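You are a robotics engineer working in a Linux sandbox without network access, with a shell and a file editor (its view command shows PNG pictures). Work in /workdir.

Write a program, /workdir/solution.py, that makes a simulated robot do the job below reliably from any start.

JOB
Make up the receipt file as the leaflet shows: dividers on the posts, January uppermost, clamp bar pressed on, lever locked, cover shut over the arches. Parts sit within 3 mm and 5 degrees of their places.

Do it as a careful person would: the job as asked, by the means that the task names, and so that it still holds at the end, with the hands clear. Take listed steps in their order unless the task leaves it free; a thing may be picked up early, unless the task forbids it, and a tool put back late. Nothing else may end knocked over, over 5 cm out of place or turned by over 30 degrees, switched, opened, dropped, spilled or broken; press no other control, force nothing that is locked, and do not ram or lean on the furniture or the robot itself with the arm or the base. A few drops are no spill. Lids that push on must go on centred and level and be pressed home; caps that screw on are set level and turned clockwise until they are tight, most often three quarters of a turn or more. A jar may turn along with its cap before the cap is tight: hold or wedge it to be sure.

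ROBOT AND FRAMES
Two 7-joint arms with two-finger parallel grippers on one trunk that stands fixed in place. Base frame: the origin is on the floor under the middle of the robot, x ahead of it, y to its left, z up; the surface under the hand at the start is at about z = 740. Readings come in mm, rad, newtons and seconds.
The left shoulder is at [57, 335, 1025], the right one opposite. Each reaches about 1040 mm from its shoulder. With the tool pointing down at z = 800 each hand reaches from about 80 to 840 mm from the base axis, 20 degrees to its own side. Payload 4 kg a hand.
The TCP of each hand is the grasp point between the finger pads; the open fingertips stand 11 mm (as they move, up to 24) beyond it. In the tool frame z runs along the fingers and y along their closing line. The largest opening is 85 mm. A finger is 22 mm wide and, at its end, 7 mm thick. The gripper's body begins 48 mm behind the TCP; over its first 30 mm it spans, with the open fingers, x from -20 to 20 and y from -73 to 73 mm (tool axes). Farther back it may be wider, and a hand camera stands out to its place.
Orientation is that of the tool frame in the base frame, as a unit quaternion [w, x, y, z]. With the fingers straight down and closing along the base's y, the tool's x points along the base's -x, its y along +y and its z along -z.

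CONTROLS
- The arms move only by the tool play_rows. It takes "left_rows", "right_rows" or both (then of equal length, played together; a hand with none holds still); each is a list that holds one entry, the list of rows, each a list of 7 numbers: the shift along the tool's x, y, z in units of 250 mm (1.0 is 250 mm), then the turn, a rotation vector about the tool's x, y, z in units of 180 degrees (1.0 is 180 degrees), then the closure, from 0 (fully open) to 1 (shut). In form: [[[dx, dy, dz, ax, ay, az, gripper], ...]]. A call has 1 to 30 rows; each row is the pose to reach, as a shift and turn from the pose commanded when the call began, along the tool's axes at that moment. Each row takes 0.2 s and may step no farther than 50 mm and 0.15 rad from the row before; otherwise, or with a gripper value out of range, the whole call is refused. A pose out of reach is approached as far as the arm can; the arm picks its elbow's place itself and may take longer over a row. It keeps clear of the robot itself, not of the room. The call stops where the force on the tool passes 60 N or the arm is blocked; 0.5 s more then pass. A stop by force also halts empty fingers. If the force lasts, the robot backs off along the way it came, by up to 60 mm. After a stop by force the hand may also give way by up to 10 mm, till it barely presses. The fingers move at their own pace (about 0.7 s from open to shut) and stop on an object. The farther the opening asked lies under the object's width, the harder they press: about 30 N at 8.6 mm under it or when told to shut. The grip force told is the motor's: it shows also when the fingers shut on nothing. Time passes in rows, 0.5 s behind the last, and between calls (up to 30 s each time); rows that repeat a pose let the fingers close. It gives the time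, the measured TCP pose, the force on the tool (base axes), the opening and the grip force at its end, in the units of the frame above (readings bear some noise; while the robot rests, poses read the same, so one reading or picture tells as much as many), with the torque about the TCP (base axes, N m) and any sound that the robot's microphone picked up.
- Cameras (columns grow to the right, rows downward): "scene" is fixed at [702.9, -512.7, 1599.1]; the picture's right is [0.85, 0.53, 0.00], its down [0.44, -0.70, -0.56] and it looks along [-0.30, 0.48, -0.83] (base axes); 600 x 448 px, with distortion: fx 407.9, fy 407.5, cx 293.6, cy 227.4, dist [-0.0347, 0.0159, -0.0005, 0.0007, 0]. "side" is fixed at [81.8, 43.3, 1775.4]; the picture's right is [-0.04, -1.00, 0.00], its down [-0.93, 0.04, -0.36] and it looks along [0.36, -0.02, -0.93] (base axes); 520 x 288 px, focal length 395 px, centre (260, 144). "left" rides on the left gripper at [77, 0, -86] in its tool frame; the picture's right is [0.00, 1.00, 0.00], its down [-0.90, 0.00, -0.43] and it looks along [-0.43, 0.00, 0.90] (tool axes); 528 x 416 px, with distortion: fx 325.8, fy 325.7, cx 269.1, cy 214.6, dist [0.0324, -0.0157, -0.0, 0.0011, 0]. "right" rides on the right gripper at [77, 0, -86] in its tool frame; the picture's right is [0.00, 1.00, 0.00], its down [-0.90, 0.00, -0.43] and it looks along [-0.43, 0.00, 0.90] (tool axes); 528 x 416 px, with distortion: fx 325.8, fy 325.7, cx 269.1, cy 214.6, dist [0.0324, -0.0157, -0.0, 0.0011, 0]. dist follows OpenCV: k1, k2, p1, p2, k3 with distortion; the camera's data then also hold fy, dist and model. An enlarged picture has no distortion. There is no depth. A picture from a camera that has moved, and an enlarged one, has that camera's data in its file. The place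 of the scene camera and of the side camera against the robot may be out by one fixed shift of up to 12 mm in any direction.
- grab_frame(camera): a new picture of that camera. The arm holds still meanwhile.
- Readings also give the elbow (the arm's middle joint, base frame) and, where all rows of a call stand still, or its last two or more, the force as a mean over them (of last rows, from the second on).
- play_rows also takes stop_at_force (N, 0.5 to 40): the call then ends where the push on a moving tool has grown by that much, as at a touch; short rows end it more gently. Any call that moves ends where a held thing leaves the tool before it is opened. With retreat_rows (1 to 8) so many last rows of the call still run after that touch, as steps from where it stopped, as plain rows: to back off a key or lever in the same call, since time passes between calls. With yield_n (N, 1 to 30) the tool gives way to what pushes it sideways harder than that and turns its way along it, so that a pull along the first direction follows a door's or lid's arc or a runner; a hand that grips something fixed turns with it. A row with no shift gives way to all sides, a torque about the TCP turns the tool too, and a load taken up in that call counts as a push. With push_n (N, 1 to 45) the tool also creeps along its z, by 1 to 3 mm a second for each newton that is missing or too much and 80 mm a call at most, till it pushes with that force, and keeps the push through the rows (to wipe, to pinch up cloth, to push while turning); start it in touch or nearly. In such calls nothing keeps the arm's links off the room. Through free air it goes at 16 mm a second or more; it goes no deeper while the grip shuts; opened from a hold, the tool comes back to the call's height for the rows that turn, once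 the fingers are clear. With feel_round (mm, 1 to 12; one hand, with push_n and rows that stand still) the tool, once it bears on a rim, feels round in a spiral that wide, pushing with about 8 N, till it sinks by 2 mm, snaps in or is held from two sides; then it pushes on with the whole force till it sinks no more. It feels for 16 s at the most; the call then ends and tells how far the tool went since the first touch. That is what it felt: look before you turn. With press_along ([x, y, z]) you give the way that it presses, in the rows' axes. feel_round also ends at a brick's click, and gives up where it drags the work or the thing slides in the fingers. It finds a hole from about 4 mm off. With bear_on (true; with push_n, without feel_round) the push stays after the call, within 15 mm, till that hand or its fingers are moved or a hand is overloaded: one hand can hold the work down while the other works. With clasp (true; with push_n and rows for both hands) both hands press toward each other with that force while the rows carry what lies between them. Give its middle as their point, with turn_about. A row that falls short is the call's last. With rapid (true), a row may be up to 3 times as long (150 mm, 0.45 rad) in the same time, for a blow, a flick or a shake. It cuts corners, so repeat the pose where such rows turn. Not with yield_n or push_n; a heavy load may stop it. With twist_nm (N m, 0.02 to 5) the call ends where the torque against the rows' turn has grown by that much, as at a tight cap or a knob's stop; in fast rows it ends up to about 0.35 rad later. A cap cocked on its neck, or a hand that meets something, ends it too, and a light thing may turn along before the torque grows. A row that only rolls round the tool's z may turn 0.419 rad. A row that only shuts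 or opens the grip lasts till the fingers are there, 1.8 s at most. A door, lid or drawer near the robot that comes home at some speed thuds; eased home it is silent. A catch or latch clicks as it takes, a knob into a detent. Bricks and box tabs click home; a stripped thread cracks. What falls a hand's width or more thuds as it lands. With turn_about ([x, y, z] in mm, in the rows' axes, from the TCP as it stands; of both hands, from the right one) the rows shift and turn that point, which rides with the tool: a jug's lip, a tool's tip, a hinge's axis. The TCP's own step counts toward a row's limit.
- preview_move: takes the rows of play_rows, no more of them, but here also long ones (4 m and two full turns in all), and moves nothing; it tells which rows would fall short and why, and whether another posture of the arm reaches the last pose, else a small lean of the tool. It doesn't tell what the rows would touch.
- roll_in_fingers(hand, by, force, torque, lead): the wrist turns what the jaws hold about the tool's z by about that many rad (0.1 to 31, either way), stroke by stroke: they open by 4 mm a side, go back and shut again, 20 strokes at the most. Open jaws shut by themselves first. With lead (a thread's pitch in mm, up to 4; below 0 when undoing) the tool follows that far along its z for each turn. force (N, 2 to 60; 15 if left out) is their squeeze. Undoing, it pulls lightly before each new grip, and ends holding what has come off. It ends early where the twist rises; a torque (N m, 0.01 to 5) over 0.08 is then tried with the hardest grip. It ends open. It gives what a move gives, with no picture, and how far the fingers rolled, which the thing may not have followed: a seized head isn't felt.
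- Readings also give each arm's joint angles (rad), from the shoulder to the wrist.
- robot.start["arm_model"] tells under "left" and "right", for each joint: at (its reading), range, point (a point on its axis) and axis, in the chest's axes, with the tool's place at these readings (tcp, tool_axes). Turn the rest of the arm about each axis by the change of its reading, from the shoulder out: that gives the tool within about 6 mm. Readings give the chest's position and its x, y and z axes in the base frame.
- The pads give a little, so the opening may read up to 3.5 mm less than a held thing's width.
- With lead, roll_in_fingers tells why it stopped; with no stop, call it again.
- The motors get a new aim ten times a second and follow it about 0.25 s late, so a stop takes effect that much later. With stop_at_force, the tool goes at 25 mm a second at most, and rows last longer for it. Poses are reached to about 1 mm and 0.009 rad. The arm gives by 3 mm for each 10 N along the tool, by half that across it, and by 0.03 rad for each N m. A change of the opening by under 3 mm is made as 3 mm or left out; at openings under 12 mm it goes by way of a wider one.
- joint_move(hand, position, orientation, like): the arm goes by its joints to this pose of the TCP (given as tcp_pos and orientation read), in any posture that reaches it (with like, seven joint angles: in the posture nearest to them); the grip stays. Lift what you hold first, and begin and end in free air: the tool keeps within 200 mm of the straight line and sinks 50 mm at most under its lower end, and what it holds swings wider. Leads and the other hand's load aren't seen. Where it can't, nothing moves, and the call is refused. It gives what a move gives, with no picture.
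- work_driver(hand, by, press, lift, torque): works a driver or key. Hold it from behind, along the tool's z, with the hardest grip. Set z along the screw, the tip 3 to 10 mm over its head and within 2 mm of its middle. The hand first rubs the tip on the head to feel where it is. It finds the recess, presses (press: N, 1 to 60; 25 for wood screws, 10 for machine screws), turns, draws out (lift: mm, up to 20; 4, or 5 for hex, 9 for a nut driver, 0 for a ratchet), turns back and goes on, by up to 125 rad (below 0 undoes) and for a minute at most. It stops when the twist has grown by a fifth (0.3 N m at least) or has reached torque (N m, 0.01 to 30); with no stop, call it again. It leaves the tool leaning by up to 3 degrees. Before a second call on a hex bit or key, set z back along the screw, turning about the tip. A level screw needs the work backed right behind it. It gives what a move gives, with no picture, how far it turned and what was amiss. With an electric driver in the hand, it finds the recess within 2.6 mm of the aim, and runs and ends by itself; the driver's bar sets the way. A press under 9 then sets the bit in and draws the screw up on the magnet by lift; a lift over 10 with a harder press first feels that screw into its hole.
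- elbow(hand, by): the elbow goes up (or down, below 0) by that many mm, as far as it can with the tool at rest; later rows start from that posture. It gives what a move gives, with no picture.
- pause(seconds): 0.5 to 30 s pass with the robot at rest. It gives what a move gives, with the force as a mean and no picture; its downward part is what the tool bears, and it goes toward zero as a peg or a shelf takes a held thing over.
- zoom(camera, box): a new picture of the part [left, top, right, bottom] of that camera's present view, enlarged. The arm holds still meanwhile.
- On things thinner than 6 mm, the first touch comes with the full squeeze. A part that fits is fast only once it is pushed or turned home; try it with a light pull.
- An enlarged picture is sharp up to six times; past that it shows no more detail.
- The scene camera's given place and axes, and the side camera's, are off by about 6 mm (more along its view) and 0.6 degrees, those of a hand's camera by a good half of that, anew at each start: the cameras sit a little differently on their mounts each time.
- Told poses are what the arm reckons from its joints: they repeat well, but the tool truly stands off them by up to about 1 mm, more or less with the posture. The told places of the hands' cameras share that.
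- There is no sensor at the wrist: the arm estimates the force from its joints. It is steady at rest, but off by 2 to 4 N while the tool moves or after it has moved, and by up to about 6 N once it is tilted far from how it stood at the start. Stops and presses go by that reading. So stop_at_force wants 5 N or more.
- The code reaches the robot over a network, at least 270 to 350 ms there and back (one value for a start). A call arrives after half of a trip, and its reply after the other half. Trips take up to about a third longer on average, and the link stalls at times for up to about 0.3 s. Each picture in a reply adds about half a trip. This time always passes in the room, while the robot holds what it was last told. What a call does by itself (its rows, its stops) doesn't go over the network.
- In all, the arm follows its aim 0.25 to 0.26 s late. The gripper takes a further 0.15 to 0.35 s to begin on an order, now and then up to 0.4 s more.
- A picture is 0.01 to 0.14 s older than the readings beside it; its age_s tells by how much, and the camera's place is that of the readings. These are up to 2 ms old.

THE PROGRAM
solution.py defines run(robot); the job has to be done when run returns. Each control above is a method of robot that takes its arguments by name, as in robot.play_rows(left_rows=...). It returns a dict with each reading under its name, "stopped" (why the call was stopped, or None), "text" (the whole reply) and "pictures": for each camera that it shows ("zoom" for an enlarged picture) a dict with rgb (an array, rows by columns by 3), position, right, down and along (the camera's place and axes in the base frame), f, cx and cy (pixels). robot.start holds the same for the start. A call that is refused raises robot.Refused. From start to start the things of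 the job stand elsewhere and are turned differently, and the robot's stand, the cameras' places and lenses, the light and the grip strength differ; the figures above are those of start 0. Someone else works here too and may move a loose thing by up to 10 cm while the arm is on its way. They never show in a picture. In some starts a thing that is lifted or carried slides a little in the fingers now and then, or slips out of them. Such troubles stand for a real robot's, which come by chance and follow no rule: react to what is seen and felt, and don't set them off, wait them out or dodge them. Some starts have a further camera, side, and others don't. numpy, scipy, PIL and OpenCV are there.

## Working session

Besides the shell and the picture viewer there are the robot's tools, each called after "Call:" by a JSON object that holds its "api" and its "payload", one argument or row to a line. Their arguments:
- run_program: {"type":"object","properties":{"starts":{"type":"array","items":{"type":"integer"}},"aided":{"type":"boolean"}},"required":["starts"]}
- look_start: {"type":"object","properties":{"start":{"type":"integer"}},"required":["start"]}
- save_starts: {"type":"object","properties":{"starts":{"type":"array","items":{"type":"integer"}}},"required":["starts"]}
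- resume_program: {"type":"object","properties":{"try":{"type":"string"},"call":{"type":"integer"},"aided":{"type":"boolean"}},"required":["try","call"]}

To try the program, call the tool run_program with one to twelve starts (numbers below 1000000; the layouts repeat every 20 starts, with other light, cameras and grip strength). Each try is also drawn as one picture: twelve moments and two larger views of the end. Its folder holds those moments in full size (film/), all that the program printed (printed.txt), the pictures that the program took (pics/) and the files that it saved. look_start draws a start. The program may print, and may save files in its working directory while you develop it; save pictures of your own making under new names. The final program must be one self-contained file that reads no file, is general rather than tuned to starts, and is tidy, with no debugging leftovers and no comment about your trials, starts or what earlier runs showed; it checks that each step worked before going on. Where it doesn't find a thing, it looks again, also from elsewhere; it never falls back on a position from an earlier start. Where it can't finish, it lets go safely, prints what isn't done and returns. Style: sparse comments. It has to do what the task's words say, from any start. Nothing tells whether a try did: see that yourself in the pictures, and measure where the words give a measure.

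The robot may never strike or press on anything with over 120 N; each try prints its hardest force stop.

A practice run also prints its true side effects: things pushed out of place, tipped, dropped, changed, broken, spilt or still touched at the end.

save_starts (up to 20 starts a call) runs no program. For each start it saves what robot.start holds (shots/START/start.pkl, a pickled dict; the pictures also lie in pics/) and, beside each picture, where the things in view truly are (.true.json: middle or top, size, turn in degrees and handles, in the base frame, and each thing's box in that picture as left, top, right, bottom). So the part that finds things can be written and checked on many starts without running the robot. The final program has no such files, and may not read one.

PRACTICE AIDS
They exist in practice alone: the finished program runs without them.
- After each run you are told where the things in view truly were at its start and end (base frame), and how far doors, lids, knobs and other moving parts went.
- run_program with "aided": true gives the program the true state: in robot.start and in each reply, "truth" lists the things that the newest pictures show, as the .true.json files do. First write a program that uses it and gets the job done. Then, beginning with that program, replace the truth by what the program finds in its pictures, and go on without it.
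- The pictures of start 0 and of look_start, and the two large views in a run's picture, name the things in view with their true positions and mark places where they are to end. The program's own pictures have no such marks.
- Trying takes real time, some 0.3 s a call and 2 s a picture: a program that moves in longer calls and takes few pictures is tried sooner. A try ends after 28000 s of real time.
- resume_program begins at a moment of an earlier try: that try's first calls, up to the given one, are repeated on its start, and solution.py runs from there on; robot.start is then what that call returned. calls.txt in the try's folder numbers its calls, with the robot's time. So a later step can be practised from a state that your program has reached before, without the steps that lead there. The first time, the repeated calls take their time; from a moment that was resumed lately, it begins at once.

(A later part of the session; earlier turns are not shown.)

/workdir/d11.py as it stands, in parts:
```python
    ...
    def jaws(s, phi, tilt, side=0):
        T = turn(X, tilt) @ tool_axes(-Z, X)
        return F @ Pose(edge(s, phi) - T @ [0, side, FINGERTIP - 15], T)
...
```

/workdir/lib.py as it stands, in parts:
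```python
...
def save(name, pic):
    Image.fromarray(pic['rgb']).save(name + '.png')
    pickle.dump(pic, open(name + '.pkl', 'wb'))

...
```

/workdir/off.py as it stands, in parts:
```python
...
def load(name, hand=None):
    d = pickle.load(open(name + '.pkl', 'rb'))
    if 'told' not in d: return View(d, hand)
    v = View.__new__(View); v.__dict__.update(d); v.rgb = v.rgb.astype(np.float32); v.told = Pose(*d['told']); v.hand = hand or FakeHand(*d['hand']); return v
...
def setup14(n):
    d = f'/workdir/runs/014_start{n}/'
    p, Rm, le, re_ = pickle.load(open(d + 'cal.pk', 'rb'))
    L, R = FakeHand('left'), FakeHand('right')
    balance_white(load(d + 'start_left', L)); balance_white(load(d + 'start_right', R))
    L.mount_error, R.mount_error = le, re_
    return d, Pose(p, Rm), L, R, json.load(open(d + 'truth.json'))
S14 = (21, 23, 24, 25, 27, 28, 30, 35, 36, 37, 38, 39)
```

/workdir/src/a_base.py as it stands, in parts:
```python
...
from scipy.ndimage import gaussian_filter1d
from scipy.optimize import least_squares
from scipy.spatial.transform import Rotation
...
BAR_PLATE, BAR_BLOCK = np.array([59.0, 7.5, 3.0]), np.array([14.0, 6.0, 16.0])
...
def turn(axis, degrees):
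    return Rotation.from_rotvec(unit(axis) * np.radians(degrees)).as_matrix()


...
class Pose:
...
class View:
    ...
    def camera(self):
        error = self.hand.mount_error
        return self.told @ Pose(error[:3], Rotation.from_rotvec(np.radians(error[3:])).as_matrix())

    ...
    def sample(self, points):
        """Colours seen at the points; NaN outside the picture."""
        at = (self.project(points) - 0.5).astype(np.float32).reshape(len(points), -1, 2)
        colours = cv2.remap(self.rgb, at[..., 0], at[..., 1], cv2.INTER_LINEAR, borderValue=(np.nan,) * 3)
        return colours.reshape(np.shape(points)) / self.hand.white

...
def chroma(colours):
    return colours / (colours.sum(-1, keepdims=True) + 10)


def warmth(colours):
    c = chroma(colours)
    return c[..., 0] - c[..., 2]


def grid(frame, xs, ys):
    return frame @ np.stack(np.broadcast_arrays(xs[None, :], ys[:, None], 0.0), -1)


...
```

Call:
{"api": "resume_program", "payload": {
  "try": "022_start6",
  "call": 273,
  "aided": true
}}

```text
start 6: the program ran to its end; ended at 480 s after 45 calls; force stops 0; side effects: none; picture: runs/024_start6/film.png
truly, at the start (base frame, mm): purple divider middle [535.0, 30.0, 822.0], turned -90.0 degrees; blue divider middle [601.0, -60.0, 822.0], turned -90.0 degrees; green divider middle [557.0, 0.0, 822.0], turned -90.0 degrees; pink divider middle [623.0, -90.0, 822.0], turned -90.0 degrees; orange divider middle [513.0, 60.0, 822.0], turned -90.0 degrees; yellow divider middle [579.0, -30.0, 822.0], turned -90.0 degrees; clamp bar middle [527.0, -323.0, 756.0], turned -179.0 degrees; receipt file lever middle [383.0, -206.0, 812.0], turned to 68.0 degrees (shut 0.0, open 68.0); receipt file arches middle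 [382.0, -177.0, 787.0], turned to 24.0 degrees (shut 0.0, open 25.0); receipt file middle [382.0, -307.0, 774.0], turned -90.0 degrees; receipt file front board middle [382.0, 48.0, 749.0], turned to -0.0 degrees (shut 101.0, open 0.0); filing board middle [465.0, -130.0, 758.0], turned -90.0 degrees; receipt file spine middle [386.0, -130.0, 749.0], turned to 0.0 degrees (shut 90.0, open 0.0); receipt file upper eyelet spring middle [384.0, -56.0, 750.0], slid to 0.0 (shut 0.0, open 2.0); receipt file lower eyelet spring middle [380.0, -56.0, 750.0], slid to -0.0 (shut 0.0, open 2.0); receipt file leaflet middle [776.0, -408.0, 873.0], turned -93.0 degrees
truly, at the end (base frame, mm): purple divider middle [384.0, -324.0, 752.0], turned -89.0 degrees; green divider middle [386.0, -325.0, 754.0], turned -89.0 degrees; pink divider middle [386.0, -325.0, 755.0], turned -89.0 degrees; orange divider middle [386.0, -325.0, 756.0], turned -89.0 degrees; yellow divider middle [386.0, -325.0, 757.0], turned -89.0 degrees; clamp bar middle [383.0, -223.0, 768.0], turned 91.0 degrees; receipt file spine middle [386.0, -168.0, 785.0], turned to 91.1 degrees (shut 90.0, open 0.0); receipt file upper eyelet spring middle [385.0, -207.0, 810.0], slid to -0.0 (shut 0.0, open 2.0); receipt file lower eyelet spring middle [381.0, -207.0, 810.0], slid to 0.0 (shut 0.0, open 2.0); receipt file arches middle [383.0, -192.0, 785.0], turned to -0.0 degrees (shut 0.0, open 25.0); receipt file lever middle [353.0, -208.0, 766.0], turned to -0.0 degrees (shut 0.0, open 68.0); filing board middle [465.0, -130.0, 758.0], turned -90.0 degrees; receipt file front board middle [384.0, -308.0, 788.0], turned to 101.9 degrees (shut 101.0, open 0.0); receipt file middle [384.0, -309.0, 774.0],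 turned -89.0 degrees
truly, parts that move: receipt file lever turns from 0 (shut) to 68 (open) degrees: 68 at the start, -0 to 68 on the way, -0 at the end; receipt file arches turns from 0 (shut) to 25 (open) degrees: 24 at the start, -0 to 24 on the way, -0 at the end; receipt file front board turns from 101 (shut) to 0 (open) degrees: -0 at the start, -0 to 101.9 on the way, 101.9 at the end; receipt file spine turns from 90 (shut) to 0 (open) degrees: 0 at the start, 0 to 91.1 on the way, 91.1 at the end; receipt file upper eyelet spring slides from 0 (shut) to 2 (open) mm: 0 at the start, 0 to 0 on the way, -0 at the end; receipt file lower eyelet spring slides from 0 (shut) to 2 (open) mm: -0 at the start, -0 to -0 on the way, 0 at the end
 r t 423.1 aim [ 383.6 -140.7 1035.1] d [-0.8 -0.2 -0.1] [ 0.06 -0.12  0.09] F [-0.1 -1.2 -0.6] M [0.19, -0.06, 0.1] w 43.9 
 r t 425.3 aim [ 383.6 -140.7 1035.1] d [-0.7 -0.2 -0. ] [ 0.06 -0.13  0.21] F [-0.1 -1.1 -0.6] M [0.17, -0.06, 0.11] w 2.4 
[99.0, 0.0, [383.0, -307.0, 774.0]]
0.3 [ 0.3  1.2 -2. ] 2.4 [86.2, 32.6, [383.0, -308.0, 774.0]] [] None
0.7 [ 0.7 -0.6 -0.1] 2.4 [69.5, 75.7, [383.0, -308.0, 774.0]] [] None
1 [-3.4  1.6 -1.2] 2.4 [74.2, 90.7, [384.0, -308.0, 774.0]] [] None
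[-1.447  1.375 -1.082  1.525  0.005  1.478  0.463]
[75.9, 89.2, [384.0, -309.0, 774.0]]
180 [ 1.1 -0.3  0.5] [90.0, 90.0, [384.0, -309.0, 774.0]] [] None
184 [ 0.4 -0.4  0.1] [93.2, 90.6, [384.0, -309.0, 774.0]] [] None
186 [0.6 0.3 0.8] [94.9, 90.7, [384.0, -309.0, 774.0]] [] None
187 [2.1 0.6 0.6] [94.9, 90.7, [384.0, -309.0, 774.0]] [] None
[94.9, 90.7, [384.0, -309.0, 774.0]] []
[-1.41   1.548 -0.977  1.353  0.113  1.524  0.583]
[94.9, 90.7, [384.0, -309.0, 774.0]]
[ 0.7 -0.9  1.8] [ 2.1 -0.1  0.3] [101.9, 91.1, [384.0, -309.0, 774.0]] []
0 [ 0.8 -0.9  1.8] [2.2 0.1 0.2] [101.9, 91.1, [384.0, -309.0, 774.0]] []
3 [ 1.6 -0.6  0.6] [2.3 0.1 3.2] [101.9, 91.1, [384.0, -309.0, 774.0]] []
6 [ 0.9 -1.1  1. ] [ 1.6 -0.2  6.4] [101.9, 91.1, [384.0, -309.0, 774.0]] []
[101.9, 91.1, [384.0, -309.0, 774.0]]
```

```bash
cd /workdir
cat >> src/b_see.py <<'E'


def bar_evidence(view, frame, xs, ys):
    """How much each cell of a plan looks like the clamp bar's black block, and how much like its metal plate."""
    colours = view.sample(grid(frame, xs, ys))
    seen = np.isfinite(colours[..., 0])
    colours = np.clip(np.nan_to_num(colours), 0, 255)
    ground = cv2.medianBlur(colours.astype(np.uint8), 2 * int(24 / (xs[1] - xs[0])) + 1).astype(np.float32)
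    light = colours.sum(-1) / (ground.sum(-1) + 10)
    plain = np.clip((0.14 - warmth(colours)) / 0.07, 0, 1) * seen
    dark = np.clip((0.72 - light) / 0.2, 0, 1)
    unlike = np.linalg.norm(chroma(colours) - chroma(ground), axis=-1) / 0.05 + np.maximum(light - 1.05, 0) / 0.3
    return (plain * dark).astype(np.float32), (plain * (1 - dark) * np.minimum(unlike, 1)).astype(np.float32)


def spot_bar(view, frame):
    """Rough place of the clamp bar: a black block with plate beyond both its ends. None where there is none."""
    cell, frame = 1.5, frame + 12 * Z
    xs, ys = np.arange(-160, 400, cell), np.arange(-400, 400, cell)
    block, plate = bar_evidence(view, frame, xs, ys)
    steps = np.arange(-42, 43) * cell
    best = (0.75, None)
    for yaw in np.arange(0, 180, 7.5):
        u, v, _ = np.abs(np.moveaxis(grid(Pose(R=turn(Z, -yaw)), steps, steps), -1, 0))
        inside, around = (u < 13) & (v < 6), (u < 22) & (v < 16) & ((u > 17) | (v > 11))
        ends = (u > 18) & (u < 56) & (v < 9)
        score = (cv2.filter2D(block, -1, inside / inside.sum() - 1.5 * around / around.sum())
                 + 0.6 * cv2.filter2D(plate, -1, ends / ends.sum()))
        row, column = np.unravel_index(score.argmax(), score.shape)
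        if score[row, column] > best[0]:
            best = score[row, column], frame @ Pose([xs[column], ys[row], -9], turn(Z, yaw))
    spot_bar.score = best[0]
    return best[1]


def fit_bar(views, bar):
    """The clamp bar's full pose (origin under the middle of its plate) from its outline in several views."""
    cell, steps = 0.6, np.arange(-78, 78, 0.6)
    frame = Pose(bar @ [0, 0, 8])
    plans = [(view.camera.p - frame.p, *bar_evidence(view, frame, steps, steps)) for view in views]
    signs = np.array(np.meshgrid([-1, 1], [-1, 1], [0, 1])).reshape(3, -1).T
    plate = signs * BAR_PLATE
    block = np.where(signs == 0, BAR_PLATE[2], signs * BAR_BLOCK)

    def outline(eye, corners):
        flat = (eye + (corners - eye) * eye[2] / (eye - corners)[:, 2:])[:, :2]
        hull = cv2.convexHull(((flat - steps[0]) / cell * 16).astype(np.int32))
        return cv2.fillConvexPoly(np.zeros((len(steps),) * 2, np.uint8), hull, 255, cv2.LINE_AA, 4).astype(np.float32) / 255

    def place(values):
        x, y, z, yaw, pitch, roll = values
        return Pose([x, y, z], turn(Z, yaw) @ turn(Y, pitch) @ turn(X, roll)) @ Pose([0, 0, -9.5])

    def mismatch(values):
        pose, total = place(values), 0
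        corners = pose @ plate
        # only the plate's uppermost face shows grey: the others mirror what the bar lies on
        axis = 1 + np.abs(pose.R[2, 1:]).argmax()
        face = corners[(signs[:, axis] > 0) == (pose.R[2, axis] > 0)]
        for eye, dark, metal in plans:
            black = outline(eye, pose @ block)
            total += np.vdot(black, 0.5 - dark) + 0.5 * np.vdot(outline(eye, face) * (1 - black), 0.4 - metal)
        return total * cell ** 2 / len(plans)

    def descend(start, size, calls):
        simplex = np.vstack([start, start + size * np.diag([1, 1, 1.5, 1, 1.5, 3])])
        return minimize(mismatch, start, method="Nelder-Mead", options={"initial_simplex": simplex, "maxfev": calls})

    tries = [descend(np.array([0, 0, 0, bar.yaw(), 0, roll]), 4, 220) for roll in (-90, -35, 0, 35, 90)]
    best = descend(min(tries, key=lambda result: result.fun).x, 2, 300)
    fit_bar.score = best.fun, [round(t.fun) for t in tries]
    return frame @ place(best.x) if best.fun < -100 else None
E
sed -i 's/from scipy.optimize import least_squares/from scipy.optimize import least_squares, minimize/' src/a_base.py
cat > t7.py <<'E'
from off import *
ims=[]
for n in S14:
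    d,F,L,R,T=setup14(n); t=T['clamp bar']
    t0=time.time(); B=spot_bar(load(d+'bar_over',R),F); s1=spot_bar.score; t1=time.time()
    if B is None: B=spot_bar(load(d+'r_rack',R),F); s1=spot_bar.score
    B2=spot_bar(load(d+'l_top',L),F)
    msg=f"{n} spot {s1:.2f} {(B@[0,0,8]-t['centre']).round(1)} {(B.yaw()-t['yaw'])%180-90:.0f} L {spot_bar.score:.2f} {B2 and (B2@[0,0,8]-t['centre']).round(0)}"
    if n!=35:
        vs=[load(d+k,R) for k in ('bar_top','bar_obl')]
        t2=time.time(); B=fit_bar(vs,B)
        msg+=f" | fit {fit_bar.score[0]:.0f} {fit_bar.score[1]} {(B@[0,0,8]-t['centre']).round(1)} yaw {(B.yaw()-t['yaw'])%180-90:.1f} tilt {np.degrees(np.arccos(B.R[2,2])):.0f}/{t['tilt']}  {t1-t0:.1f}s {time.time()-t2:.1f}s"
        st=np.arange(-78,78,.6); row=[]
        for v in vs:
            b,p=bar_evidence(v,Pose(t['centre']),st,st); row.append((np.dstack([b,p,p*0])*255).astype(np.uint8))
        ims.append(np.vstack(row))
    print(msg)
ims.append(ims[0]*0)
Image.fromarray(np.vstack([np.hstack(ims[:6]),np.hstack(ims[6:])])).save('tmp/m.png')
E
python3 t7.py
```

```text
21 spot 1.44 [-2.3 -0.2  5. ] -2 L 1.30 [-2.  1.  5.] | fit -445 [-170, -442, -440, -444, -199] [ 0.1 -0.4 -3.1] yaw 0.3 tilt 2/0  0.4s 0.4s
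23 spot 1.37 [ 1.1  0.4 -4. ] -1 L 1.18 [ 3. -1. -4.] | fit -473 [-177, -470, -473, -466, -221] [ 0.5  0.9 -2.9] yaw -1.1 tilt 9/11  0.4s 0.4sTraceback (most recent call last):
  File "/workdir/t7.py", line 12, in <module>
    msg+=f" | fit {fit_bar.score[0]:.0f} {fit_bar.score[1]} {(B@[0,0,8]-t['centre']).round(1)} yaw {(B.yaw()-t['yaw'])%180-90:.1f} tilt {np.degrees(np.arccos(B.R[2,2])):.0f}/{t['tilt']}  {t1-t0:.1f}s {time.time()-t2:.1f}s"
                                                              ~^~~~~~~~
TypeError: unsupported operand type(s) for @: 'NoneType' and 'list'
```

View /workdir/tmp/m.png

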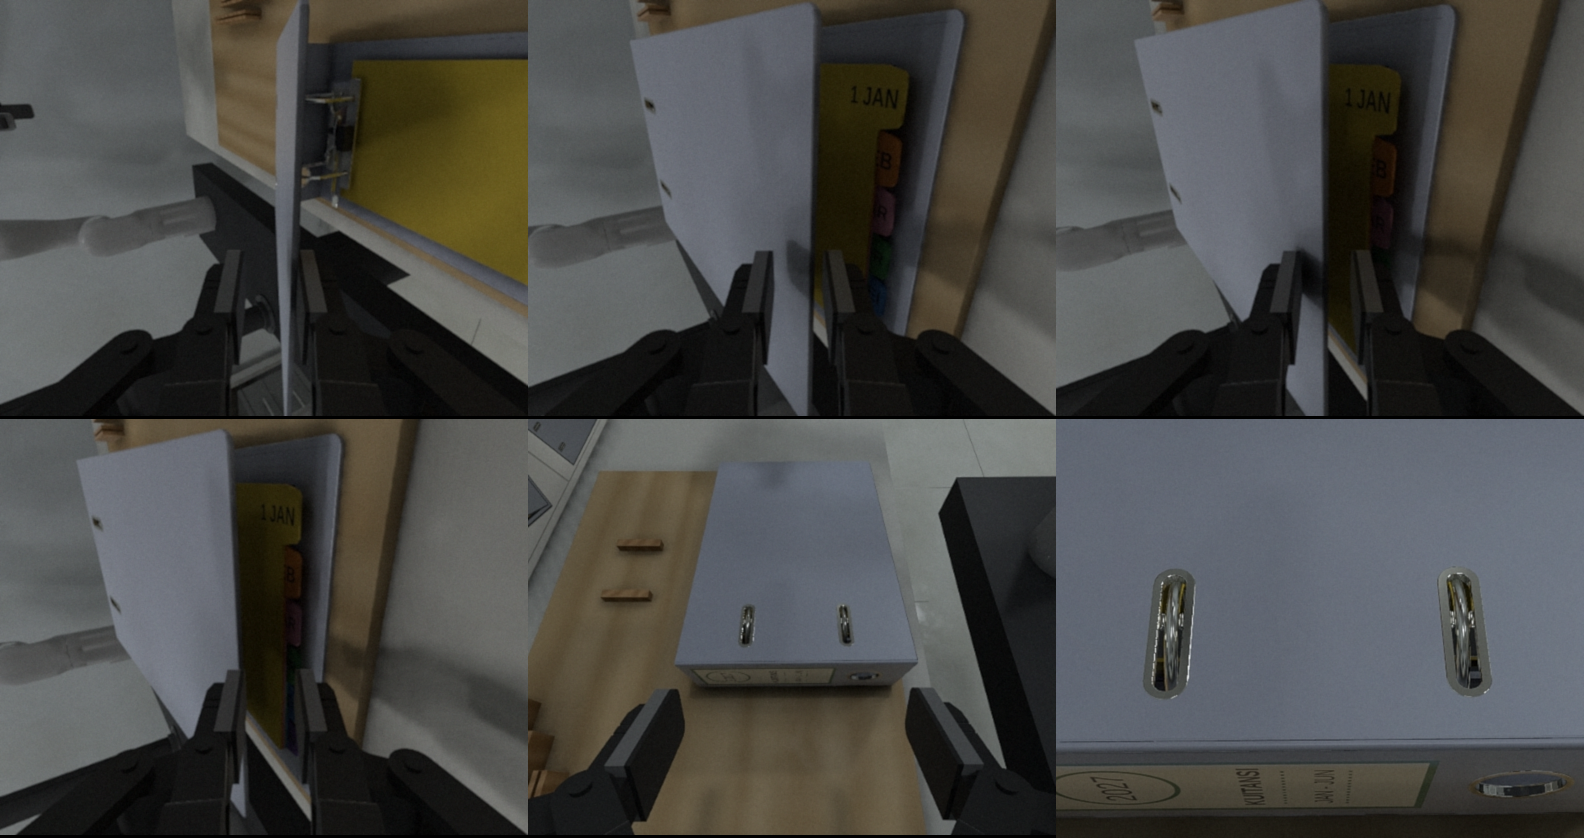

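```bash
cd /workdir; sed -i 's/return frame @ place(best.x) if best.fun < -100 else None/return frame @ place(best.x) if best.fun < LIMIT else None/' src/b_see.py; sed -i 's/^ims=\[\]/import off; off.LIMIT=1e9; ims=[]/' t7.py; python3 t7.py
```

```text
21 spot 1.44 [-2.3 -0.2  5. ] -2 L 1.30 [-2.  1.  5.] | fit -445 [-170, -442, -440, -444, -199] [ 0.1 -0.4 -3.1] yaw 0.3 tilt 2/0  0.4s 0.4s
23 spot 1.37 [ 1.1  0.4 -4. ] -1 L 1.18 [ 3. -1. -4.] | fit -473 [-177, -470, -473, -466, -221] [ 0.5  0.9 -2.9] yaw -1.1 tilt 9/11  0.4s 0.4s
24 spot 1.16 [123.2 -35.1   6. ] 47 L 1.02 [-46. 206.   6.] | fit 0 [2, 0, 0, 0, 0] [ 151.3  186.1 -724. ] yaw 71.4 tilt 61/96  0.4s 0.4s
25 spot 1.37 [ 1.6 -0.2 -5. ] 3 L 1.35 [ 2. -2. -5.] | fit -438 [-71, -438, -438, -438, -195] [-0.2 -0.5 -1.8] yaw -0.4 tilt 2/0  0.4s 0.4s
27 spot 1.50 [-1. -2.  5.] -1 L 1.42 [-4.  1.  5.] | fit -402 [-81, -385, -402, -399, -151] [ 0.1  0.1 -2.3] yaw -0.4 tilt 1/0  0.3s 0.3s
28 spot 1.33 [-1.2  0.7 -3. ] 2 L 1.07 [ 0. -1. -3.] | fit -473 [-341, -473, -473, -473, -300] [-1.5  0.6 -2. ] yaw 4.1 tilt 32/37  0.3s 0.4s
30 spot 1.39 [-0.6  1.3 -1. ] 3 L 1.33 [-1.  1. -1.] | fit -433 [-164, -433, -432, -433, -207] [ 0.6  0.9 -1.4] yaw 0.8 tilt 10/9  0.4s 0.4s
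35 spot 1.06 [ 202.6 -358.8    2. ] -16 L 1.11 [-1. -3.  2.]
36 spot 1.41 [ 0.1 -1.9 -2. ] 3 L 1.37 [-1. -0. -2.] | fit -446 [-155, -445, -445, -445, -243] [ 0.2 -0.4 -2.5] yaw -0.0 tilt 7/7  0.4s 0.4s
37 spot 1.36 [-1.7 -0.4  5. ] -0 L 1.35 [-5.  1.  5.] | fit -405 [-183, -405, -405, -404, -108] [-1.   0.8 -2.2] yaw -0.0 tilt 3/0  0.4s 0.4s
38 spot 1.41 [ 1.6 -0.  -3. ] -0 L 1.03 [-39. 191.  -3.] | fit -513 [-192, -513, -513, -513, -232] [ 1.1  0.  -1.3] yaw 1.2 tilt 15/14  0.4s 0.4s
39 spot 1.43 [ 0.7  1.1 -3. ] 2 L 1.37 [ 2. -0. -3.] | fit -498 [-128, -498, -498, -498, -225] [ 0.6  0.8 -1.2] yaw 1.0 tilt 9/9  0.4s 0.4s
```

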